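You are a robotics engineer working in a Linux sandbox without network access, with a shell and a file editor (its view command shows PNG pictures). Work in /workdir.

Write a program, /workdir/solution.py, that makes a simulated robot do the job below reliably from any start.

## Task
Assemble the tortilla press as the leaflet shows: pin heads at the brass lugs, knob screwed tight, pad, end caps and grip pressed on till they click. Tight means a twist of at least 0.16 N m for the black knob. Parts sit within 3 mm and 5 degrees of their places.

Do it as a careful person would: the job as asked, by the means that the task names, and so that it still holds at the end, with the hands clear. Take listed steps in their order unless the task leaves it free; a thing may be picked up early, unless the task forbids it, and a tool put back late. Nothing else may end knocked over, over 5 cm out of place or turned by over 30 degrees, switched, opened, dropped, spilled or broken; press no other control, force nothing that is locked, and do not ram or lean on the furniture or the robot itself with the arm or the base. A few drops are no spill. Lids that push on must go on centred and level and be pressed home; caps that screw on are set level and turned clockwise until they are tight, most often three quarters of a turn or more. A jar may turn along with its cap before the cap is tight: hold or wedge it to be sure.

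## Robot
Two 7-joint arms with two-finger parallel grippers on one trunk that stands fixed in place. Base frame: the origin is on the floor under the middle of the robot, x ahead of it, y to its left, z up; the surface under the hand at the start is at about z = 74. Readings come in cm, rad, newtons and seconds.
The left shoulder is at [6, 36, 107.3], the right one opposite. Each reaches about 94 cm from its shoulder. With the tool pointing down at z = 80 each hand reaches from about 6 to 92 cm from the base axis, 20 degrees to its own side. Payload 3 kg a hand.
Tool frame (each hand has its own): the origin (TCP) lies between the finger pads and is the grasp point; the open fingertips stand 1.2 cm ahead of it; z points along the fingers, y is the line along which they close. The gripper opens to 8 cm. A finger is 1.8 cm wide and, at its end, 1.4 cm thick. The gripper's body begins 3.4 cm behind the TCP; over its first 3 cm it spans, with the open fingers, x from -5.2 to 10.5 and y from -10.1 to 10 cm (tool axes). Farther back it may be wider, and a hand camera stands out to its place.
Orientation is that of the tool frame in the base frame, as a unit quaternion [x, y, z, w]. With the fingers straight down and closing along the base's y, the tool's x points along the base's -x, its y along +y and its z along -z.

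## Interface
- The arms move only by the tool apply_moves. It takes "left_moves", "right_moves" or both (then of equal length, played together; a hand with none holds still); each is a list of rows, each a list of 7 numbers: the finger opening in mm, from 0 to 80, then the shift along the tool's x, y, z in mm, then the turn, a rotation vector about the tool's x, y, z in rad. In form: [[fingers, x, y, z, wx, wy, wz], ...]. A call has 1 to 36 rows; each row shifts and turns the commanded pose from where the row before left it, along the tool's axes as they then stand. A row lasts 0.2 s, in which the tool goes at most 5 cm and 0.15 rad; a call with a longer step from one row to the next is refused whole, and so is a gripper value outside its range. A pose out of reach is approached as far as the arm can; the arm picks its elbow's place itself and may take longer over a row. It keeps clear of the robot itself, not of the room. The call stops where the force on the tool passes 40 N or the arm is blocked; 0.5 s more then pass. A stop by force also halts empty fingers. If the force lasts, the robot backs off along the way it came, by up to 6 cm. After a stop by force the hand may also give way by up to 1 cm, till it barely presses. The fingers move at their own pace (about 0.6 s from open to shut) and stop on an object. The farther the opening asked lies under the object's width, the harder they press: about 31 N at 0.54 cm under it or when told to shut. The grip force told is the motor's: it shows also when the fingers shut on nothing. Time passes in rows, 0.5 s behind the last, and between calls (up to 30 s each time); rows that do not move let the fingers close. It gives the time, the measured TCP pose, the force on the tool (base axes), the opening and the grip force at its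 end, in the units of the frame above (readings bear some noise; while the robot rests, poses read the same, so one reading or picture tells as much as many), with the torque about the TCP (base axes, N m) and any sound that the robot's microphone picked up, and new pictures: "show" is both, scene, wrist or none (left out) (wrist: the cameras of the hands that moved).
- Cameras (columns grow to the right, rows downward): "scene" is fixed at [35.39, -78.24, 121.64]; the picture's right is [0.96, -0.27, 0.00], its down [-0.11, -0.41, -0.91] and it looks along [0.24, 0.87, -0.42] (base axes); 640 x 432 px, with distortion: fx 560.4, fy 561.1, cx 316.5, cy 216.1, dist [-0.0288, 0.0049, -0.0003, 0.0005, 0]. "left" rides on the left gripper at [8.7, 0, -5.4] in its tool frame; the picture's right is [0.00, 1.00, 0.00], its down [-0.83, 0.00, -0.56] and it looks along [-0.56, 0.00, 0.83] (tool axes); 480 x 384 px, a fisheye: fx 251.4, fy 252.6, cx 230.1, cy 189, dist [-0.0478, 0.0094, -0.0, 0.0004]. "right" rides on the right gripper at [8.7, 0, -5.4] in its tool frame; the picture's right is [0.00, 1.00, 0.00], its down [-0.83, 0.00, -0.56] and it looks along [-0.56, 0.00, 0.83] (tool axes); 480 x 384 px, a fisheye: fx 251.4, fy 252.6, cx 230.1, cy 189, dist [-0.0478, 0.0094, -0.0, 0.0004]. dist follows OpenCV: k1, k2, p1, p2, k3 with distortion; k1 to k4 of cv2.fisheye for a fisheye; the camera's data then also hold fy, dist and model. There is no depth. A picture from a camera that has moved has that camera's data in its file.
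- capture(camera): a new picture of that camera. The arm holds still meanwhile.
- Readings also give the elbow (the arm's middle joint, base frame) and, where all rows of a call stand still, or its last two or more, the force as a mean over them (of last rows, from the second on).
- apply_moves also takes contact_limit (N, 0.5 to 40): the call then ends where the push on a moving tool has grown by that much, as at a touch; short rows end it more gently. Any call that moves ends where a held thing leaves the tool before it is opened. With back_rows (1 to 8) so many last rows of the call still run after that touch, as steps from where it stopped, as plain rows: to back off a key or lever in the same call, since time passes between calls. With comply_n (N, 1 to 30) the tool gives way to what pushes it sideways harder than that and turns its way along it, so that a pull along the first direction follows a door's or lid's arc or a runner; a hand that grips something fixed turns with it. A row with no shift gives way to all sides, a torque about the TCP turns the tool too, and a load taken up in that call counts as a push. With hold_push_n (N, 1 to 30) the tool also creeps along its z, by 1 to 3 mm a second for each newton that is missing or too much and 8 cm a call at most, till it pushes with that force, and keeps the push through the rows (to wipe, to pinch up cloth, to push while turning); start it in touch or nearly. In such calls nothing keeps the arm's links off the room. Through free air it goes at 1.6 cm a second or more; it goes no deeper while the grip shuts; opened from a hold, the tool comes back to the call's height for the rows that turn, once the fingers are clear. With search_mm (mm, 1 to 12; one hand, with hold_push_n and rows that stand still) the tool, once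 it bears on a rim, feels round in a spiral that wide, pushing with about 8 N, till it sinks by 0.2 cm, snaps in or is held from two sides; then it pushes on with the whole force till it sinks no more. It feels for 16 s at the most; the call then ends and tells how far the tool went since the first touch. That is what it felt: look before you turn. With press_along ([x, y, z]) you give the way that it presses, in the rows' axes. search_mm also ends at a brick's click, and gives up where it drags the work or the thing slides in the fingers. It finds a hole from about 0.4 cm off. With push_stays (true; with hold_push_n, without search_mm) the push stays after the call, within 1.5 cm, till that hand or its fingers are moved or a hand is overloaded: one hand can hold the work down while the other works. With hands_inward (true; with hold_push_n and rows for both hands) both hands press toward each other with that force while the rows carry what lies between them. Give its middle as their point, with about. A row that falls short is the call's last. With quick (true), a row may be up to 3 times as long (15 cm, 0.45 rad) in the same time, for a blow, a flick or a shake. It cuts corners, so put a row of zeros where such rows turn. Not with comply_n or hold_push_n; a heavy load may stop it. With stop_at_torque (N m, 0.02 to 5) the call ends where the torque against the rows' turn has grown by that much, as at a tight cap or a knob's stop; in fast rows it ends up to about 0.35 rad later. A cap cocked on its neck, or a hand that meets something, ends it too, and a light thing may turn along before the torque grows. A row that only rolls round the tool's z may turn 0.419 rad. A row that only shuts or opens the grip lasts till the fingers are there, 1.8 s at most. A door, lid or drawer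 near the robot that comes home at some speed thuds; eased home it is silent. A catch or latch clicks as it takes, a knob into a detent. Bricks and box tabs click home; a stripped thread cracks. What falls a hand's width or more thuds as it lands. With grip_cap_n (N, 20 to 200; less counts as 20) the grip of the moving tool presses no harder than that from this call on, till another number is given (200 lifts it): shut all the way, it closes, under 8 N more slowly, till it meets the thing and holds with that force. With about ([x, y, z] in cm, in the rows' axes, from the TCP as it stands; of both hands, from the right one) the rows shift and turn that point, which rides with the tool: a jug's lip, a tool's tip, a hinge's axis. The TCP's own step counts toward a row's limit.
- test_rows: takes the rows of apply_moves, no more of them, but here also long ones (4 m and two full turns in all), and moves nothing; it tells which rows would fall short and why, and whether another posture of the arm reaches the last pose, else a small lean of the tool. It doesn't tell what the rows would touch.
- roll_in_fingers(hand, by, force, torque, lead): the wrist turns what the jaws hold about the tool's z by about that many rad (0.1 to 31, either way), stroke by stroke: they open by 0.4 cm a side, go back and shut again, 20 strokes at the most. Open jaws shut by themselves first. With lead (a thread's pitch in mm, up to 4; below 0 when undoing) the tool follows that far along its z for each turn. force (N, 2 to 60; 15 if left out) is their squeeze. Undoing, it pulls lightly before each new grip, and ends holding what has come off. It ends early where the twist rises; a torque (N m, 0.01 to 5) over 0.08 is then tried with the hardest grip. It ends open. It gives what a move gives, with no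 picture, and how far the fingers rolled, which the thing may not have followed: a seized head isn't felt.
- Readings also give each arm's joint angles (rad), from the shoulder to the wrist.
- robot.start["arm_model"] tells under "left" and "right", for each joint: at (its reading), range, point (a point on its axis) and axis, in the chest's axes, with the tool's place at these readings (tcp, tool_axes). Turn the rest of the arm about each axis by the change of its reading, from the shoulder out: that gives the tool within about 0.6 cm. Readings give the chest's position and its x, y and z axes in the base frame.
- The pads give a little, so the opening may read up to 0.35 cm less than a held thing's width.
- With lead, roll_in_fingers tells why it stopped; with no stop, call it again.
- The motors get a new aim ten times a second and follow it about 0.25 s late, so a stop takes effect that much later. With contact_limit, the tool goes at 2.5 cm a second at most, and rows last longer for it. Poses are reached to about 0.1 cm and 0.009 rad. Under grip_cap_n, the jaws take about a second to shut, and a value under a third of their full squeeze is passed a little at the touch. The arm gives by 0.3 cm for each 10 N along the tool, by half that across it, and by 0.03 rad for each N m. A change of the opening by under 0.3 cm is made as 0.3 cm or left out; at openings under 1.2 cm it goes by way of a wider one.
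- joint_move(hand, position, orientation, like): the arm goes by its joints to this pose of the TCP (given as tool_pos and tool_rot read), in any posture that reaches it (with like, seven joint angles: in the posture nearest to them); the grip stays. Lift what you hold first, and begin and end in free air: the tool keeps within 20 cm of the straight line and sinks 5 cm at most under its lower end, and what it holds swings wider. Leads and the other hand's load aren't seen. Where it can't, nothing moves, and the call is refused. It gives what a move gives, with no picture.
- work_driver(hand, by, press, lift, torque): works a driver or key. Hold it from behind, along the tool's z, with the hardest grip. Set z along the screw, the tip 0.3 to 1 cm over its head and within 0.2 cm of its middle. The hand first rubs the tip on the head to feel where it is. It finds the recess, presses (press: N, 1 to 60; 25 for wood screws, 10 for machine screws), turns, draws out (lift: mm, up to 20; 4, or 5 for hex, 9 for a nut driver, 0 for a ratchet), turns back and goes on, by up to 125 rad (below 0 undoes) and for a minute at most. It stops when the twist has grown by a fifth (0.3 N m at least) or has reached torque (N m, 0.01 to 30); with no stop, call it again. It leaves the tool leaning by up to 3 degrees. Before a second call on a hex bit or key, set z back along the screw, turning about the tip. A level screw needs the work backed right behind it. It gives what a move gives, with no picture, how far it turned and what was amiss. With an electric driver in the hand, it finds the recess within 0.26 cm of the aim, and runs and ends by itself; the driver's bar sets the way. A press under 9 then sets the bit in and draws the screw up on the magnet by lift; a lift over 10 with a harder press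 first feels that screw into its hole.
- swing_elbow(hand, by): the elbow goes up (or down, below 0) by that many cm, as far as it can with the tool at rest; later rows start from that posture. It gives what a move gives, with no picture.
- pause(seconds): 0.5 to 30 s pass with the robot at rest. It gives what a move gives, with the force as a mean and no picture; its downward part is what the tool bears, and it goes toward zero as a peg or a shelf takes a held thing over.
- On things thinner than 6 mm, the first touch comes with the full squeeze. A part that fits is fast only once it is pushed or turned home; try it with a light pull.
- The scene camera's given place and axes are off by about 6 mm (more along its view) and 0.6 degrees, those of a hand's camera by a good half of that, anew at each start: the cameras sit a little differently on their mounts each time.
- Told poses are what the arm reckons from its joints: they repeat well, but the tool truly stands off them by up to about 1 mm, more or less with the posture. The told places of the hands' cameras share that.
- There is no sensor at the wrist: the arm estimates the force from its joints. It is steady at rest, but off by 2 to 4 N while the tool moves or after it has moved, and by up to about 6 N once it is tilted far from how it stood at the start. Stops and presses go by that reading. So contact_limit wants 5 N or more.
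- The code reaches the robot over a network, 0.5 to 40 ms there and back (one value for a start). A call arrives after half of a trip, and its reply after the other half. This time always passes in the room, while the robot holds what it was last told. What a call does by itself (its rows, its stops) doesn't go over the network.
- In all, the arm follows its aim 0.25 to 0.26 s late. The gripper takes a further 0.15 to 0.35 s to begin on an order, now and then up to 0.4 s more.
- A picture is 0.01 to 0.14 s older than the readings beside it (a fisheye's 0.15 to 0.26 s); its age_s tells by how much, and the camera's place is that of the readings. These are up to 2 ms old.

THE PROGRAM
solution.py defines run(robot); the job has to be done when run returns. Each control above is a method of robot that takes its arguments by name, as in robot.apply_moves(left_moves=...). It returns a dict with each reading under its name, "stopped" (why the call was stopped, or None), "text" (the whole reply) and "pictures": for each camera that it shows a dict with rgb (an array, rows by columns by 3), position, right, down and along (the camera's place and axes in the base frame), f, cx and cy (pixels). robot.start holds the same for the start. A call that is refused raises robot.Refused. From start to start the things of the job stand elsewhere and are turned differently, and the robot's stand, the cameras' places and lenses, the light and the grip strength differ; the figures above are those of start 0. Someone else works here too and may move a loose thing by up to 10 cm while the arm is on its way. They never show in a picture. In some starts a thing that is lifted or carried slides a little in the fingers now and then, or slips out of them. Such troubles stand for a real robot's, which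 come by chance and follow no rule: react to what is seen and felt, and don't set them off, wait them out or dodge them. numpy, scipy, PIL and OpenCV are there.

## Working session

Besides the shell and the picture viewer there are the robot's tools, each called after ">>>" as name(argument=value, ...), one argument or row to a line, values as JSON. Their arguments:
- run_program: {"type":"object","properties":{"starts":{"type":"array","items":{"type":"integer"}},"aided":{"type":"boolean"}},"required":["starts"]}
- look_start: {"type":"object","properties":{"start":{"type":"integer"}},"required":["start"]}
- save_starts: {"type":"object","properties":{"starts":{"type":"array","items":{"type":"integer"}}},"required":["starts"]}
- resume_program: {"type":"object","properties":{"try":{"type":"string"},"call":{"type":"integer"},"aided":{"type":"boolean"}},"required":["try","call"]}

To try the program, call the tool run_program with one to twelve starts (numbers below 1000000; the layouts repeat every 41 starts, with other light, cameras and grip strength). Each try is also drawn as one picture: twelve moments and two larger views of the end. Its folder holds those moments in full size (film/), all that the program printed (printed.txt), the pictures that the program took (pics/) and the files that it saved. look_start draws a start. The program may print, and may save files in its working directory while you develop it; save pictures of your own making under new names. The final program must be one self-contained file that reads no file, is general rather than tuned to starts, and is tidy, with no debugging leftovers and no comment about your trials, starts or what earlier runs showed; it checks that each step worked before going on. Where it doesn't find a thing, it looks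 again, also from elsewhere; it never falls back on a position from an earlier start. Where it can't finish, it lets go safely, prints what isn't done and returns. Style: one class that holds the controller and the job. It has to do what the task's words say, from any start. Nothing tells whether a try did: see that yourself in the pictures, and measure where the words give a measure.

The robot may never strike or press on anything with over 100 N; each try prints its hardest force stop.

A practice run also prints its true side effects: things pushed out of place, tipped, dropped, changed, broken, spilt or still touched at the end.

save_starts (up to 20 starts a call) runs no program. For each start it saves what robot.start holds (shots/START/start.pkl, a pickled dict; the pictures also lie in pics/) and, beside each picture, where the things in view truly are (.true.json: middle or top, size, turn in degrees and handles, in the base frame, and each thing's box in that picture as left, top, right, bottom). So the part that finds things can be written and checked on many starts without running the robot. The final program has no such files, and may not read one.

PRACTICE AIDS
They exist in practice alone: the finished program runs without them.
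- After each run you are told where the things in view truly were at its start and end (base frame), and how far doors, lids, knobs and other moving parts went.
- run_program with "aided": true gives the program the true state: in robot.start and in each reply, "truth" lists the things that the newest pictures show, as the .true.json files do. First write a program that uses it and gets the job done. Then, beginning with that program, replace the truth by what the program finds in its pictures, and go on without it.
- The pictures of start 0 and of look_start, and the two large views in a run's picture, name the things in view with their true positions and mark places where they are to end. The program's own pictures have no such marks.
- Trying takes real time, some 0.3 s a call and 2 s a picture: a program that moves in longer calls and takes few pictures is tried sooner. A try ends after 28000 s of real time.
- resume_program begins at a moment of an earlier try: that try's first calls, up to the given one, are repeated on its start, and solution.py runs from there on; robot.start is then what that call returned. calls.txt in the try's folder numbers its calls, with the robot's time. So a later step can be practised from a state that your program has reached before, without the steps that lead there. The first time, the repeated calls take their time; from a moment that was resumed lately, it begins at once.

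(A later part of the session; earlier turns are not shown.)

```bash
cd /workdir; ./lg 026_5 1 45 230; echo; ./lg 026_22 12 60 230
```

```text
> survey @0
 find press v005 | share 0.68 at [70.74 -2.41 75.4 ] h -160 up 1.00 err [ 0.04 -0.21 0. ] dyaw -1.1 tilt 0
 find lid v005 | share 0.56 at [71.3 21.74 75.4 ] h -175 up 1.00 err [ 0.11 -0.12 -0. ] dyaw 0.1 tilt 0
 find lever v005 | share 0.63 at [ 66.6 -40.09 76.2 ] h 0 up 1.00 err [-0.1 0.01 -0. ] dyaw 0.1 tilt 90
 find grip v005 | share 0.73 at [ 73.3 -33.1 76.7] h -0 up 1.00 err [-0.08 -0.1 -0. ] dyaw -0.4 tilt 90
 find knob v005 | share 0.71 at [54.09 20.59 75.4 ] h -40 up 1.00 err [ 0.09 -0.01 -0.02] dyaw 176.1 tilt 0
 find pad v005 | share 0.62 at [45.11 9.66 75.15] h 161 up 0.00 err [-0.02 0.07 0.05] dyaw -168.5 tilt 90
 find pin v005 | share 0.52 at [ 53.69 -28.3 76.3 ] h 88 up 1.00 err [ 0.17 -0.09 -0.93] dyaw 178.1 tilt 90 | share 0.50 at [ 60.08 -28.26 77. ] h 91 up 1.00 err [-0.05 -0.14 -0. ] dyaw -179.2 tilt 90
 find cap v005 | share 0.57 at [ 68.93 -19.72 76.2 ] h 99 up 1.00 err [-0.17 -0.11 -0. ] dyaw -80.2 tilt 90 | share 0.52 at [ 74.9 -25.24 76.2 ] h -98 up 1.00 err [-0.2 -0.16 0. ] dyaw 82.5 tilt 90
> place_base @16
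 track press v006 share 0.71 err [ 0.09 -0.05 0.01] dyaw -0.6 tilt 0
 .22 r cl9 at [61.06 -5.88 80.42] F [-0.9, 1.2, 2.7] op 5.71
 fingers r 0.0 4.28
 .24 r cl25 at [46.92 -6.34 81.19] F [0.5, 0.9, -5.6] op 4.28
 .25 r cl25 at [ 53.28 -15.96 81.12] F [-2.3, 1.7, -5.0] op 4.28
 .26 r cl20 at [ 53.17 -15.98 81.09] F [0.0, -1.6, -4.7] op 4.28 stopped in row 4 (right hand): the force on the tool passed its limit at 46 N (the readings are from after the stop); the commanded pose is now the me
 .27 r apply {} at [ 52.99 -15.9 81.04] F [-5.9, 0.4, 0.7] op 6.22 stopped in row 1 (right hand): the force on the tool passed its limit at 40 N (the readings are from after the stop); the commanded pose is now the me
 !! SETBACK the right arm was held up
> recover @27
 > locate press @28
 find press v008
 > survey @34
 find press v011
 find lid v011 | share 0.56 at [71.28 21.73 75.4 ] h -175 up 1.00 err [ 0.09 -0.14 -0. ] dyaw -0.1 tilt 0
 find lever v011 | share 0.63 at [ 66.61 -40.08 76.2 ] h 0 up 1.00 err [-0.09 0.02 -0. ] dyaw 0.2 tilt 90
 find grip v011 | share 0.73 at [ 73.36 -33.09 76.7 ] h -0 up 1.00 err [-0.03 -0.09 -0. ] dyaw -0.2 tilt 90
 find knob v011 | share 0.71 at [54.06 20.58 75.4 ] h -60 up 1.00 err [ 0.06 -0.02 -0.02] dyaw 155.9 tilt 0
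 find pad v011 | share 0.61 at [46.8 10.13 75.15] h 105 up -0.00 err [-0.04 0.01 0.05] dyaw 18.6 tilt 90
 find pin v011 | share 0.54 at [ 53.65 -28.33 76.3 ] h 88 up 1.00 err [ 0.13 -0.12 -0.93] dyaw 177.9 tilt 90 | share 0.54 at [ 60.07 -28.24 77. ] h 92 up 1.00 err [-0.09 -0.12 0. ] dyaw -178.5 tilt 90
 find cap v011 | share 0.54 at [ 68.93 -19.73 76.2 ] h -81 up 1.00 err [-0.17 -0.15 -0. ] dyaw 98.9 tilt 90 | share 0.50 at [ 74.89 -25.18 76.2 ] h 99 up 1.00 err [-0.21 -0.06 0. ] dyaw -81.5 tilt 90
 find press v014
 find lid v014 | share 0.64 at [71.23 21.81 75.4 ] h -175 up 1.00 err [ 0.04 -0.06 -0. ] dyaw -0.2 tilt 0
 find lever v014 | share 0.63 at [ 66.61 -40.1 76.2 ] h 0 up 1.00 err [-0.09 0. -0. ] dyaw 0.2 tilt 90
 find grip v014 | share 0.75 at [ 73.35 -33.08 76.7 ] h 0 up 1.00 err [-0.04 -0.08 -0. ] dyaw 0.1 tilt 90
 find knob v014 | share 0.71 at [54.06 20.58 75.4 ] h -60 up 1.00 err [ 0.06 -0.02 -0.02] dyaw 155.9 tilt 0
 find pad v014 | share 0.61 at [46.8 10.13 75.15] h 105 up -0.00 err [-0.04 0.01 0.05] dyaw 18.6 tilt 90
 find pin v014 | share 0.57 at [ 59.99 -28.23 77. ] h 90 up 1.00 err [-0.11 -0.11 -0. ] dyaw -180.0 tilt 90 | share 0.54 at [ 53.65 -28.33 76.3 ] h 88 up 1.00 err [ 0.13 -0.12 -0.93] dyaw 177.9 tilt 90
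 find cap v014 | share 0.62 at [ 75.01 -25.14 76.2 ] h 96 up 1.00 err [-0.09 -0.03 -0. ] dyaw -84.0 tilt 90 | share 0.58 at [ 68.99 -19.7 76.2 ] h -96 up 1.00 err [-0.11 -0.12 -0. ] dyaw 83.5 tilt 90
 find press v017
 find lid v017 | share 0.62 at [71.19 21.76 75.4 ] h -175 up 1.00 err [ 0.01 -0.11 -0. ] dyaw -0.3 tilt 0
 find lever v017 | share 0.63 at [ 66.61 -40.1 76.2 ] h 0 up 1.00 err [-0.09 0. -0. ] dyaw 0.2 tilt 90
 find grip v017 | share 0.74 at [ 73.47 -33.13 76.7 ] h 0 up 1.00 err [ 0.09 -0.13 -0. ] dyaw 0.1 tilt 90
 find knob v017 | share 0.74 at [53.98 20.6 75.4 ] h -140 up 1.00 err [-0.02 0. -0.01] dyaw 75.7 tilt 0
 find pad v017 | share 0.61 at [46.8 10.13 75.15] h 105 up -0.00 err [-0.04 0.01 0.05] dyaw 18.6 tilt 90
 find pin v017 | share 0.50 at [ 60. -28.25 77. ] h 89 up 1.00 err [-0.07 -0.12 -0. ] dyaw 179.2 tilt 90 | share 0.52 at [ 53.52 -28.28 77. ] h 90 up 1.00 err [-0.06 -0.05 0. ] dyaw 179.6 tilt 90

 find lever v008 | share 0.52 at [ 65.94 -39.71 76.2 ] h -1 up 1.00 err [-0.06 0.19 -0. ] dyaw -0.8 tilt 90
 find grip v008 | share 0.70 at [ 72.72 -32.74 76.7 ] h 0 up 1.00 err [ 0.03 0.16 -0. ] dyaw 0.1 tilt 90
 find knob v008
 find pad v008 | share 0.75 at [50.61 6.57 75.4 ] h 85 up 1.00 err [-0.19 -0.03 -0. ] dyaw 179.4 tilt 0
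 find pin v008 | share 0.66 at [ 52.66 -28.12 77. ] h 90 up 1.00 err [-0.15 -0.09 0. ] dyaw -179.8 tilt 90 | share 0.61 at [ 59.14 -28.07 77. ] h 90 up 1.00 err [-0.15 -0.05 -0. ] dyaw 179.8 tilt 90
 find cap v008 | share 0.63 at [ 68.07 -19.56 76.2 ] h 95 up 1.00 err [-0.33 -0.04 -0. ] dyaw -85.1 tilt 90 | share 0.54 at [ 74. -24.98 76.2 ] h 81 up 1.00 err [-0.4 -0.06 -0. ] dyaw -98.8 tilt 90
 find press v011 | share 0.63 at [73.61 -6.14 75.4 ] h 168 up 1.00 err [-0.19 -0.24 0. ] dyaw 0.1 tilt 0
 find lid v011
 find lever v011 | share 0.48 at [ 65.92 -39.85 76.2 ] h -0 up 1.00 err [-0.08 0.05 -0. ] dyaw -0.2 tilt 90
 find grip v011 | share 0.70 at [ 72.69 -32.78 76.7 ] h -0 up 1.00 err [ 0.01 0.12 -0. ] dyaw -0.0 tilt 90
 find knob v011
 find pad v011 | share 0.68 at [50.65 6.55 75.4 ] h 85 up 1.00 err [-0.15 -0.05 -0. ] dyaw 179.0 tilt 0
 find pin v011 | share 0.63 at [ 52.65 -28.11 77. ] h 90 up 1.00 err [-0.14 -0.08 -0. ] dyaw 179.8 tilt 90 | share 0.62 at [ 59.32 -28.54 76.3 ] h 89 up 1.00 err [ 0.08 -0.53 -0.93] dyaw 178.6 tilt 90
 find cap v011 | share 0.58 at [ 68.1 -19.61 76.2 ] h -97 up 1.00 err [-0.3 -0.13 -0. ] dyaw 83.1 tilt 90 | share 0.56 at [ 74.09 -25.08 76.2 ] h 97 up 1.00 err [-0.31 -0.16 -0. ] dyaw -82.6 tilt 90
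 find press v014 | share 0.52 at [73.77 -6.02 75.4 ] h 169 up 1.00 err [-0.03 -0.12 0. ] dyaw 1.2 tilt 0
 find lid v014
 find lever v014 | share 0.52 at [ 66.12 -39.83 76.2 ] h 0 up 1.00 err [0.12 0.07 0. ] dyaw 0.0 tilt 90
 find grip v014 | share 0.70 at [ 72.87 -32.77 76.7 ] h 0 up 1.00 err [0.19 0.13 0. ] dyaw 0.2 tilt 90
 find knob v014
 find pad v014 | share 0.68 at [50.65 6.55 75.4 ] h 85 up 1.00 err [-0.15 -0.05 -0. ] dyaw 179.0 tilt 0
 find pin v014 | share 0.63 at [ 52.65 -28.11 77. ] h 90 up 1.00 err [-0.14 -0.08 -0. ] dyaw 179.8 tilt 90 | share 0.62 at [ 59.32 -28.54 76.3 ] h 89 up 1.00 err [ 0.08 -0.53 -0.93] dyaw 178.6 tilt 90
 find cap v014 | share 0.49 at [ 74.2 -25.08 76.2 ] h 97 up 1.00 err [-0.21 -0.16 -0. ] dyaw -83.0 tilt 90 | share 0.47 at [ 68.13 -19.69 76.2 ] h -97 up 1.00 err [-0.27 -0.21 -0. ] dyaw 83.5 tilt 90
> place_base @72
 track press v015 share 0.72 err [-0.18 -0.12 0. ] dyaw 0.4 tilt 0
 .83 l cl9 at [63.4 -3.96 80.45] F [-0.6, -0.1, 1.1] op 5.7
 fingers l 0.0 4.3
 .85 l cl25 at [61.81 10.74 81.42] F [0.5, -0.4, -10.9] op 4.29
 .86 l cl25 at [62.44 11.22 81.43] F [-0.8, -0.1, -11.4] op 4.29
 .87 l cl20 at [62.44 11.19 80.98] F [-0.7, -1.4, -1.4] op 4.29
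 fingers l 6.3 6.25
 .89 l cl7 at [62.41 11.14 80.99] F [-3.6, 1.4, -4.8] op 6.27 TOUCH row 4
 fingers l 8.3 7.93
 .92 l cl7 at [62.49 11.27 80.97] F [-1.4, 1.7, -1.0] op 7.96 TOUCH row 2
 fingers l 9.9 7.96
 .95 l cl7 at [62.35 11.31 80.96] F [-5.4, 1.8, -1.6] op 7.94 TOUCH row 3
 !! SETBACK the fingers cling to a part
> recover @96
 > locate press @97
 find press v017 | share 0.26 at [68.55 -8.48 75.4 ] h 83 up 1.00 err [ 0.15 -0.28 -0.8 ] dyaw 0.4 tilt 6
 find press v019 | share 0.40 at [68.46 -8.33 75.4 ] h -97 up 1.00 err [ 0.06 -0.13 -0.79] dyaw 179.6 tilt 6
> place_base @114
 !! SETBACK the press isn't where it was
> recover @121
 > locate press @122
 find press v022 | share 0.39 at [68.49 -8.31 75.4 ] h -98 up 1.00 err [ 0.09 -0.11 -0.79] dyaw 179.4 tilt 6
> place_base @133
 !! SETBACK the press isn't where it was
> recover @140
 > locate press @141
```

View /workdir/runs/026_start5/film.png

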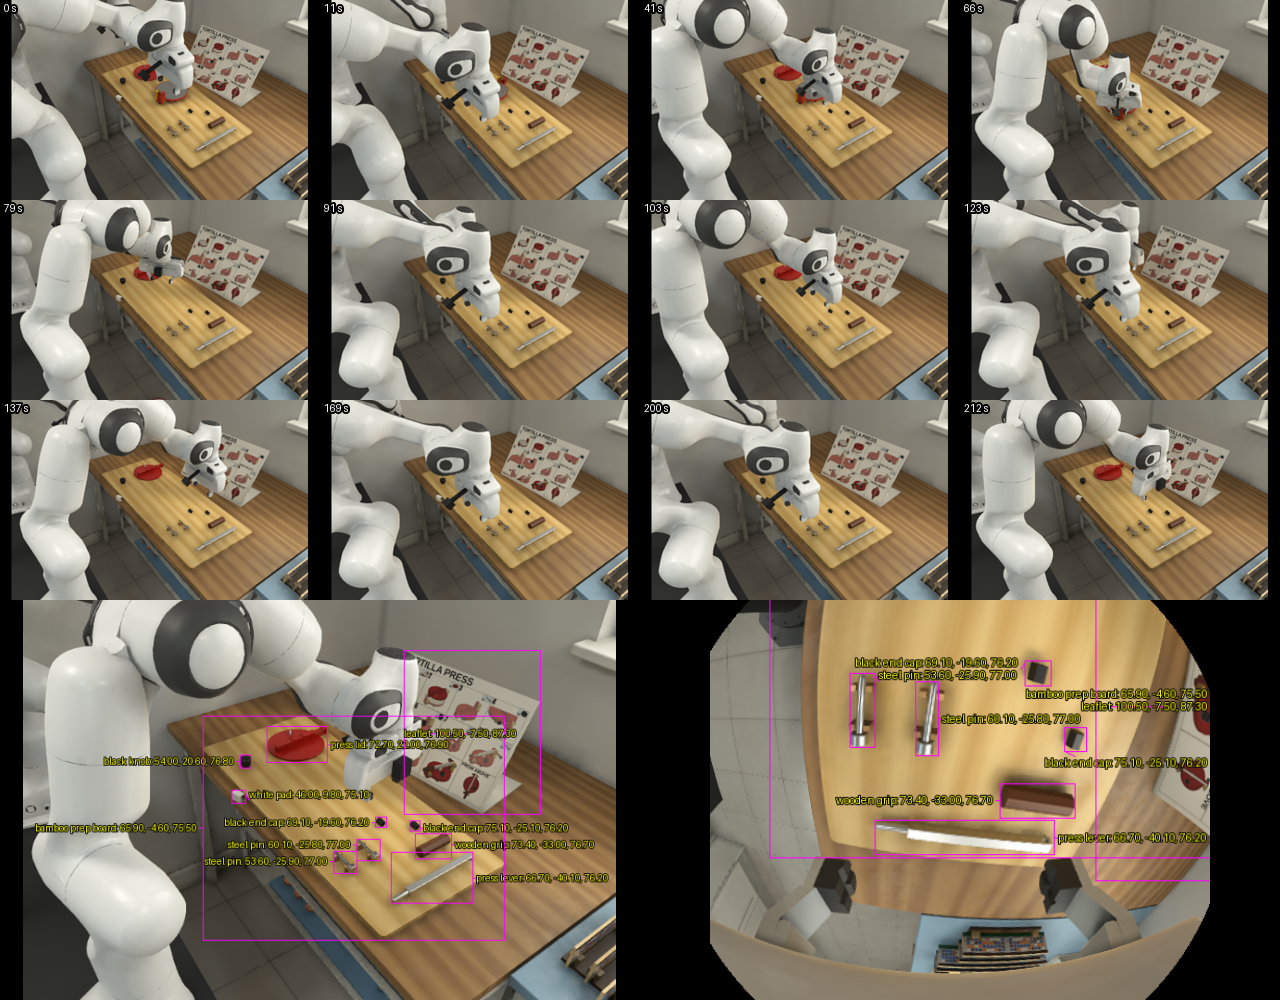

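```bash
cd /workdir; wc -l src/*.py; cat src/a_geometry.py; cat mk.sh; cat dev/tail.py
```

```text
  250 src/a_geometry.py
  223 src/b_seeing.py
  173 src/c_planning.py
  649 src/d_job.py
 1295 total
"""Assembles the tortilla press in the leaflet's order, guided by the two hand cameras.

Lengths are in cm and angles in degrees; a pose is a 4 x 4 matrix. Parts are found by fitting
their edges to the pictures. A step that goes wrong raises RuntimeError and is taken up again.
"""
from itertools import product
from types import SimpleNamespace

import cv2
import numpy as np
from numpy.linalg import inv, norm
from scipy.spatial.transform import Rotation

X, Y, Z = range(3)


# ---------------------------------------------------------------- poses and solids

def unit(v):
    return v / (norm(v, axis=-1, keepdims=True) + 1e-12)


def shift(x=0.0, y=0.0, z=0.0):
    pose = np.eye(4)
    pose[:3, 3] = x, y, z
    return pose


def twist(vector):
    """The pose made of a shift and a rotation vector in rad."""
    pose = shift(*vector[:3])
    pose[:3, :3] = Rotation.from_rotvec(vector[3:]).as_matrix()
    return pose


def untwist(pose):
    return np.r_[pose[:3, 3], Rotation.from_matrix(pose[:3, :3]).as_rotvec()]


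def turn(axis, degrees):
    return twist(np.eye(6)[3 + axis] * np.radians(degrees))


def carry(pose, points):
    """Points of a frame in its parent's; a stack of poses gives a stack of point sets."""
    return np.asarray(points) @ pose[..., :3, :3].swapaxes(-1, -2) + (pose[:3, 3] if pose.ndim == 2 else pose[..., None, :3, 3])


def heading(pose):
    return np.degrees(np.arctan2(-pose[..., 0, 1], pose[..., 1, 1]))


def level(pose):
    return shift(*pose[:3, 3]) @ turn(Z, heading(pose))


def apart(a, b):
    return norm(a[:2, 3] - b[:2, 3])


def circle(radius, n, centre=(0, 0), phase=0.0):
    angles = (np.arange(n) + phase) * 2 * np.pi / n
    return np.array(centre) + radius * np.column_stack([np.cos(angles), np.sin(angles)])


def loft(axis, *sections):
    """A convex solid through (height, outline) sections that are stacked along an axis."""
    return np.array([np.insert(np.array(outline, float), axis, h, axis=1) for h, outline in sections])


def rectangle(x0, x1, y0, y1):
    return [(x0, y0), (x1, y0), (x1, y1), (x0, y1)]


def prism(axis, outline, low, high):
    return loft(axis, (low, outline), (high, outline))


def box(x0, x1, y0, y1, z0, z1):
    return prism(Z, rectangle(x0, x1, y0, y1), z0, z1)


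def lathe(axis, profile, n=24, centre=(0, 0)):
    return loft(axis, *[(h, circle(radius, n, centre)) for h, radius in profile])


def ring(axis, height, facing, radius, centre=(0, 0), n=16):
    """A round mark on a face, such as the rim of a hole."""
    return loft(axis, (height + 0.03 * facing, circle(radius, n, centre)))[0], np.eye(3)[axis] * facing


def make_shape(solids, rings=(), step=0.25):
    """Points along all edges, with the faces that meet there, and the solids' bounding planes."""
    edges, planes = [], []
    for index, solid in enumerate(solids):
        following = np.roll(solid, -1, axis=1)
        middles = (solid[:-1] + following[1:]) / 2
        sides = unit(np.cross(following[1:] - solid[:-1], solid[1:] - following[:-1]))
        sides *= np.sign(((middles - solid.mean((0, 1))) * sides).sum(-1))[..., None]
        end = unit(np.cross(solid[0, 1] - solid[0, 0], solid[0, 2] - solid[0, 1]))
        end *= np.sign(end @ (solid[-1, 0] - solid[0, 0]))
        faces = np.concatenate([0 * sides[:1] - end, sides, 0 * sides[:1] + end])
        edges += [(solid, following, faces[:-1], faces[1:], index),
                  (solid[:-1], solid[1:], sides, np.roll(sides, 1, axis=1), index)]
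        normals = np.vstack([-end, end, sides.reshape(-1, 3)])
        planes.append((normals, (normals * np.vstack([solid[0, 0], solid[-1, 0], middles.reshape(-1, 3)])).sum(1)))
    edges += [(rim, np.roll(rim, -1, axis=0), 0 * rim + facing, 0 * rim + facing, -1) for rim, facing in rings]
    start, stop, front, back = (np.vstack([edge[k].reshape(-1, 3) for edge in edges]) for k in range(4))
    owner = np.concatenate([np.full(edge[0].size // 3, edge[4]) for edge in edges])
    length = norm(stop - start, axis=1)
    count = np.maximum(1, np.round(length / step)).astype(int)
    of = np.repeat(np.arange(len(start)), count)
    along = np.concatenate([(np.arange(n) + 0.5) / n for n in count])
    centre = (start.min(0) + start.max(0)) / 2
    return SimpleNamespace(
        points=start[of] + (stop - start)[of] * along[:, None], tangent=unit(stop - start)[of],
        length=(length / count)[of], front=front[of], back=back[of], owner=owner[of],
        crease=(((front * back).sum(1) < 0.8) | (owner < 0))[of], planes=planes, solids=solids, rings=rings, corners=start,
        centre=centre, radius=norm(start - centre, axis=1).max())


def hidden(shape, points, eye, owner=None, grow=0.02):
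    """Which of the points the shape hides from the eye; all in the shape's own frame."""
    result = np.zeros(len(points), bool)
    if (norm(np.cross(unit(points - eye), shape.centre - eye), axis=1) < shape.radius + grow).any():
        for index, (normals, offsets) in enumerate(shape.planes):
            rate = (eye - points) @ normals.T + 1e-9
            crossing = (offsets + grow - points @ normals.T) / rate
            enters, leaves = np.where(rate < 0, crossing, 0).max(1, initial=0), np.where(rate > 0, crossing, 1).min(1, initial=1)
            result |= (enters < leaves) & (owner != index)
    return result


def finger_shape(opening):
    """Both fingers in the tool frame."""
    def section(side, inner, outer):
        return rectangle(-0.9, 0.9, side * (opening / 2 + inner), side * (opening / 2 + outer))
    pieces = (-0.6, (0, 1.45), 0.9, (0, 1.45)), (-2.2, (1.7, 3), -0.6, (0.7, 1.7)), (-3.4, (1.7, 3.1), -2.2, (1.7, 3))
    return make_shape([loft(Z, (low, section(side, *below)), (high, section(side, *above)))
                       for side in (-1, 1) for low, below, high, above in pieces], step=0.6)


# The edges of the open fingers that stand out best in the hand's own camera.
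FINGER_EDGES = make_shape([], [(np.array(ends) * [1, side, 1], unit(np.array([1, 0, -1]))) for side in (-1, 1) for ends in (
    [(0.9, 4.12, 0.89), (0.9, 5.31, 0.89)], [(0.9, 4.91, -0.45), (0.9, 4.91, 0.75)], [(0.9, 5.42, -0.4), (0.9, 5.42, 0.75)],
    [(-0.86, 4.12, -0.59), (-0.86, 4.72, -0.59)], [(-0.66, 4.82, -0.59), (0.7, 4.82, -0.59)])])


# ---------------------------------------------------------------- the kit

TABLE, BOARD = 74.0, 75.4                # heights of the table top and of the board's top
BOARD_HALF = np.array([18.0, 41.0])
LUG, LUG_SIDE = 10.4, 2.12               # a lug's distance from the base's middle, and its outer face
SHORT, TALL = shift(-LUG, 0, 3.85), shift(LUG, 0, 6.6)
STUD = (-2.0, -5.2)
UPRIGHT = np.eye(4)
DOWN = turn(Y, 180)                      # the tool pointing down, its camera toward -x

# How a part's colour stands out from wood, as weights of log(G), log(R/G) and log(G/B).
RED, BLACK, WHITE = (0, 2.5, 0), (-1.5, 0, -0.5), (1, -1, -3)
STEEL, BROWN, PALE = (0, -2, -4), (-2, 3, 0), (3, 3.5, -1)


def lugs_shape():
    solids, rings = [box(LUG - 0.75, LUG + 0.75, -0.86, 0.86, 2.15, 5.77)], []
    for x, _, z in (SHORT[:3, 3], TALL[:3, 3]):
        solids.append(box(np.sign(x) * 8, x + np.sign(x) * 1.18, -LUG_SIDE, LUG_SIDE, 1.2, 2.15))
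        arch = [(x - 1.18, 2.15), (x + 1.18, 2.15), *circle(1.18, 24, (x, z + 0.03))[:13]]
        for side in (-1, 1):
            solids.append(prism(Y, arch, side * 0.86, side * LUG_SIDE))
            rings += [ring(Y, side * LUG_SIDE, side, 0.43, (x, z)), ring(Y, side * 0.86, -side, 0.43, (x, z))]
    return make_shape(solids, rings)


LUGS, DISC = lugs_shape(), make_shape([lathe(Z, [(1.2, 8.49), (2.15, 8.49)], 72)], [ring(Z, 2.38, 1, 8.23, n=72)])


def lid_shape():
    solids = [lathe(Z, [(0, 8.46), (0.76, 8.46)], 72), lathe(Z, [(0.76, 7.42), (1, 7.42)], 72),
              box(-7, 7, -0.8, 0.8, 1, 2.75), box(1 - LUG, -7, -0.8, 0.8, 1, 2.18),
              prism(Y, circle(1.1, 24, (-LUG, 1.45)), -0.8, 0.8), lathe(Z, [(1, 0.3), (2.15, 0.3)], 16, STUD)]
    solids += [box(x - 0.22, x + 0.22, -0.8, 0.8, 2.75, 3.0) for x in (-2.33, 1.35)]
    return make_shape(solids, [ring(Y, side * 0.8, side, 0.43, (-LUG, 1.45)) for side in (-1, 1)])


def kind(shape, colour, outline, posts, rests, grasp=(0, 0, 0), width=0.0, yaws=(0, 180), even=False):
    """A kind of part. outline: its length and width from above; posts: (x, y, radius, top) of upright
    cylinders that hold it; rests: (height, roll, pitch) of the ways it may lie, the wanted one first;
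    grasp: where the TCP takes it, width: the opening then, and yaws: the hand's turns on it, the best
    first; even: whether it is the same for all those turns."""
    return SimpleNamespace(
        shape=shape, colour=np.array(colour, np.float32), outline=outline, posts=np.array(posts, float), width=width,
        rests=[shift(z=height) @ turn(X, roll) @ turn(Y, pitch) for height, roll, pitch in rests], even=even,
        grasps=np.array([shift(*grasp) @ turn(Z, yaw) @ DOWN for yaw in yaws]))


KINDS = {
    "board": kind(make_shape([box(-18, 18, -41, 41, -1.4, 0)], step=1.0), PALE, (82, 36), [], [(0, 0, 0)]),
    "base": kind(make_shape(LUGS.solids + DISC.solids, LUGS.rings + DISC.rings), STEEL, (16, 16),
                 [(0, 0, 8.5, 2.4)] + [(x, y, 1.7, z + 1.2) for x, _, z in (SHORT[:3, 3], TALL[:3, 3]) for y in (-1, 1)],
                 [(0, 0, 0)]),
    "lid": kind(lid_shape(), RED, (16, 16), [(0, 0, 8.5, 1)] + [(x, 0, 1.3, 3) for x in np.linspace(-LUG, 6, 6)],
                [(0, 0, 0)], (-0.6, 0, 2.3), 1.6),
    "pin": kind(make_shape([lathe(X, [(-1.12, 0.78), (-0.98, 0.89), (0, 0.89)]), lathe(X, [(0, 0.35), (5.33, 0.35), (5.77, 0.18)])]),
                STEEL, (7.4, 1.2), [(-0.5, 0, 1.1, 0.9), (2, 0, 0.8, 0.4), (4.8, 0, 1, 0.4)],
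                [(1.6, 0, 0), (0.9, 0, 5.6), (1.1, 0, -90)], (-0.95, 0, 0.4), 1.7),
    "cap": kind(make_shape([prism(X, circle(0.89, 6), -0.88, 0.88)], [ring(X, 0.88, 1, 0.4)], 0.15),
                BLACK, (2.1, 2.1), [(0, 0, 1.3, 0.8)], [(0.8, 0, 0), (0.9, 0, 90), (0.9, 0, -90)],
                (-0.15, 0, 0.55), 1.72, (180, 0)),
    "pad": kind(make_shape([box(-1.5, 1.5, -1.15, 1.15, 1.25, 1.8), box(-1.5, 1.5, -1.15, -0.85, 0, 1.25),
                            box(-1.5, 1.5, 0.85, 1.15, 0, 1.25)], step=0.2),
                WHITE, (3, 3), [(0, 0, 1.9, 1.8)], [(0, 0, 0), (1.15, 90, 0), (1.8, 180, 0), (1.5, 0, 90)],
                (0, 0, 1.7), 2.25, even=True),
    "knob": kind(make_shape([lathe(Z, [(0.8, 1.55), (2.58, 1.55), (2.8, 1.4)]), lathe(Z, [(0, 1.0), (0.8, 1.0)])],
                            [ring(Z, 0, -1, 0.35)]),
                 BLACK, (3.4, 3.4), [(0, 0, 1.7, 2.8)], [(0, 0, 0), (1.57, 90, 0), (2.8, 180, 0)],
                 (0, 0, 2.0), 3.17, range(0, 360, 45), even=True),
    "lever": kind(make_shape([box(-7.4, 11.4, -0.8, 0.8, -0.8, 0.8), lathe(X, [(-11.4, 0.3), (-11, 0.55), (-7.4, 0.55)])],
                             [ring(Y, side * 0.8, side, 0.43, (LUG, 0)) for side in (-1, 1)]),
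                  STEEL, (23, 1.8), [(x, 0, 1.1, 0.8) for x in np.linspace(-10.6, 10.6, 13)], [(0.8, 0, 0)],
                  (3.0, 0, 0.55), 1.58),
    "grip": kind(make_shape([prism(X, circle(1.407, 8, phase=0.5), -4.25, 4.25)], [ring(X, 4.25, 1, 0.6)]),
                 BROWN, (8.8, 2.8), [(x, 0, 1.5, 1.3) for x in (-3.2, -1.1, 1.1, 3.2)], [(1.3, 0, 0), (4.25, 0, 90), (4.25, 0, -90)],
                 (0.5, 0, 0.3), 2.57),
}
CRADLE = np.array([(1.0, 0, 1.2, 0.2), (4.3, 0, 1.2, 0.2)])     # the posts on which a pin waits


def step(name, host, seat, way, entry, joint):
    """A step of the leaflet: the part goes along way, in its own axes, to the seat on its host. It first meets
    the host entry cm before that; joint is that place. seat and joint are in the base's frame."""
    return SimpleNamespace(name=name, kind=KINDS[name], host=host, seat=seat, way=np.array(way), entry=entry, joint=joint)


def hinge(lug):
    return [step("pin", "base", lug @ shift(y=-LUG_SIDE) @ turn(Z, 90), AHEAD, 5.8, lug),
            step("cap", "base", lug @ shift(0, 3.51, -0.07) @ turn(Z, -90), AHEAD, 1.05, lug)]


AHEAD, BELOW = (1, 0, 0), (0, 0, -1)
LID, LEVER = shift(z=2.4), shift(z=6.6)
STEPS = [step("lid", "base", LID, BELOW, 2.3, SHORT),
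         *hinge(SHORT),
         step("pad", "lid", LID @ shift(-0.5, 0, 1.48), BELOW, 1.55, LID @ shift(-0.5, 0, 2.7)),
         step("knob", "lid", LID @ shift(*STUD, 1.45), BELOW, 0.6, LID @ shift(*STUD, 2)),
         step("lever", "base", LEVER, BELOW, 2.0, TALL),
         *hinge(TALL),
         step("grip", "lever", LEVER @ shift(-11.65), AHEAD, 4.0, LEVER @ shift(-11.4))]
PLAY = {"lid": (4, 0, 2.7), "lever": (-6, 0, 0.4)}      # the parts that can swing a little, and where to pinch them
BACKSTOP = shift(LUG + 2.25, 0, 6.0)     # where a second hand stands behind the tall lugs
#!/bin/bash
# ./mk.sh        -> clean solution.py ;  ./mk.sh dev [tail] -> with recorder ; always refreshes dev/sol.py for offline use
cd /workdir
cat src/*.py > dev/sol.py
if [ "$1" = dev ]; then cat dev/sol.py dev/tail.py ${2:+dev/$2.py} > solution.py; elif [ "$1" = clean ]; then cp dev/sol.py solution.py; fi


# ================= DEV RECORDER (never part of the final file) =================
import pickle, re, time, traceback, functools
np.set_printoptions(precision=2, suppress=True, linewidth=200)
_LOG = open('log.txt', 'w'); _S = SimpleNamespace(n=0, depth=0, truth=None, job=None, calls=0, views=0, t0=time.time())
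def log(*a): print(' ' * _S.depth + ' '.join(str(x) for x in a), file=_LOG, flush=True)
_NAMES = {'press': 'press base', 'base': 'press base', 'lid': 'press lid', 'lever': 'press lever', 'grip': 'wooden grip', 'knob': 'black knob', 'pad': 'white pad', 'pin': 'steel pin', 'cap': 'black end cap'}
def _err(name, pose):
    ts = [t for t in (_S.truth or []) if t['name'] == _NAMES.get(name)]
    if not ts: return 'no truth'
    c = carry(pose, KINDS['base' if name == 'press' else name].shape.centre - ((0, 0, .6) if name in ('press', 'base') else 0))
    t = min(ts, key=lambda t: norm(c - t['centre']))
    return 'err %s dyaw %.1f tilt %s' % (c - t['centre'], (np.degrees(np.arctan2(pose[1, 0], pose[0, 0])) - t['yaw'] + 90) % 360 - 180, t['tilt'])
class _Robot:
    def __init__(s, r): s.r = r; s.start = r.start; s.Refused = r.Refused; _S.truth = r.start.get('truth')
    def __getattr__(s, name):
        def call(**kw):
            rep = getattr(s.r, name)(**kw); _S.calls += 1
            if rep.get('pictures'): _S.truth = rep.get('truth')
            hand = kw.get('hand') or ('left' if 'left_moves' in kw else 'right')
            notes = [l[:150] for l in rep['text'].split('\n') if l.strip() and not re.match(r'(left_|right_|clock|chest|left joints|right joints|stops so|hardest|picture|truth)', l)]
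            opts = {k: v for k, v in kw.items() if not k.endswith('moves') and k not in ('show', 'hand', 'position', 'orientation', 'like')}
            if name == 'joint_move': opts = 't %.0f elbow %s q3 %.2f' % (rep['clock'], np.round(rep[hand + '_elbow']), rep[hand + '_joint angles'][2])
            if notes or opts:
                log('.%d' % _S.calls, hand[0], name[:5], opts, 'at', np.array(rep[hand + '_tool_pos']), 'F', rep[hand + '_contact_force'], 'op', rep[hand + '_opening'], *notes)
            return rep
        return call
def _wrap(name):
    f = getattr(PressAssembly, name)
    @functools.wraps(f)
    def g(self, *a, **k):
        what = [getattr(x, 'name', x) for x in a if isinstance(x, str) or hasattr(x, 'name')] if name != 'do_step' else [a[0], STEPS[a[0]].name]
        log('>', name, *what, '@%d' % _S.calls); _S.depth += 1
        try: return f(self, *a, **k)
        except RuntimeError as e:
            if not getattr(e, 'told', 0): log('!! SETBACK', e); e.told = 1
            raise
        finally: _S.depth -= 1
    setattr(PressAssembly, name, g)
for _n in 'survey locate place_base do_step pick put_down move_aside tip_over line_up lower push_on slide_in press_grip inspect click_cap screw_knob recover set_right withdraw'.split():
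    if hasattr(PressAssembly, _n): _wrap(_n)
def _after(name):
    def deco(h):
        f = getattr(PressAssembly, name)
        def g(self, *a, **k):
            r = f(self, *a, **k); h(self, r, *a, **k); return r
        setattr(PressAssembly, name, g)
    return deco
@_after('view')
def _(self, v, hand):
    _S.views += 1; v.name = 'v%03d' % _S.views; p = dict(self.reading['pictures'][hand]); p['rgb'] = cv2.imencode('.png', p['rgb'])[1]
    state = dict(board=self.board, press=self.press and self.press.pose, fitted=[(q.name, q.place) for q in self.fitted], loose=[(q.name, q.pose) for q in self.loose],
                 held=self.held and (self.held.part.name, self.held.hand, self.held.hold), mount=self.mount[hand].pose, hand=hand)
    pickle.dump(dict(pic=p, truth=_S.truth, read={k: x for k, x in self.reading.items() if k not in ('pictures', 'truth')}, state=state), open(v.name + '.pkl', 'wb'))
_refit = refit
def refit(*a, **k):
    _S.fit = _refit(*a, **k)
    if a[1] is LUGS: _S.lugs = _S.fit
    return _S.fit
def _share(views, shape, pose, others=()): return '%s share %.2f' % ([v.name for v in views], judge(views, shape, pose, others).share)
@_after('track')
def _(self, r, part, views): log('track', part.name, _share(views, part.kind.shape, part.pose, self.bodies(part)), _err(part.name, part.pose))
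@_after('measure')
def _(self, r, part, views, *a): log('measure', part.name, [v.name for v in views], 'share %.2f' % _S.fit.share, 'misfit', self.misfit(part) * np.repeat([1, 57.3], 3), _err(part.name, self.press.pose @ part.place))
@_after('sense_hold')
def _(self, r, v): log('hold', v.name, 'share %.2f' % _S.fit.share, min((untwist(self.held.hold @ g) * np.repeat([1, 57.3], 3) for g in self.held.part.kind.grasps), key=norm), _err(self.held.part.name, self.tool(v.hand) @ self.held.hold))
@_after('find')
def _(self, r, kind, views, *a, **k):
    name = next((n for n in KINDS if KINDS[n] is kind), 'press')
    log('find', name, views[-1].name, *['| share %.2f at %s h %.0f up %.2f %s' % (f.share, f.pose[:3, 3], heading(f.pose), f.pose[2, 2], _err(name, f.pose)) for f in r])
@_after('track_press')
def _(self, r, views): log('press', [v.name for v in views], 'share %.2f' % _S.lugs.share, 'at', self.press.pose[:2, 3], '%.1f' % heading(self.press.pose), _err('press', self.press.pose))
@_after('home_in')
def _(self, r, hand, goal):
    u = untwist(inv(goal) @ self.tool(hand)) * np.repeat([1, 57.3], 3)
    if norm(u[:3]) > .07 or norm(u[3:]) > .5: log('home_in', hand[0], u)
@_after('short_by')
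def _(self, r, step): log('short_by %.2f' % r)
@_after('set_fingers')
def _(self, r, hand, op): log('fingers', hand[0], '%.1f' % op, r)
TRIES = 5
def dev_run(job): job.run()
def run(robot):
    job = PressAssembly(_Robot(robot))
    try: dev_run(job)
    except Exception: log(traceback.format_exc()); print(traceback.format_exc()[-700:])
    log('calls', _S.calls, 'views', _S.views, 'clock', job.reading['clock'], 'real %.0f' % (time.time() - _S.t0))
    print('setbacks:', [l.strip()[11:] for l in open('log.txt') if '!! SETBACK' in l])
```

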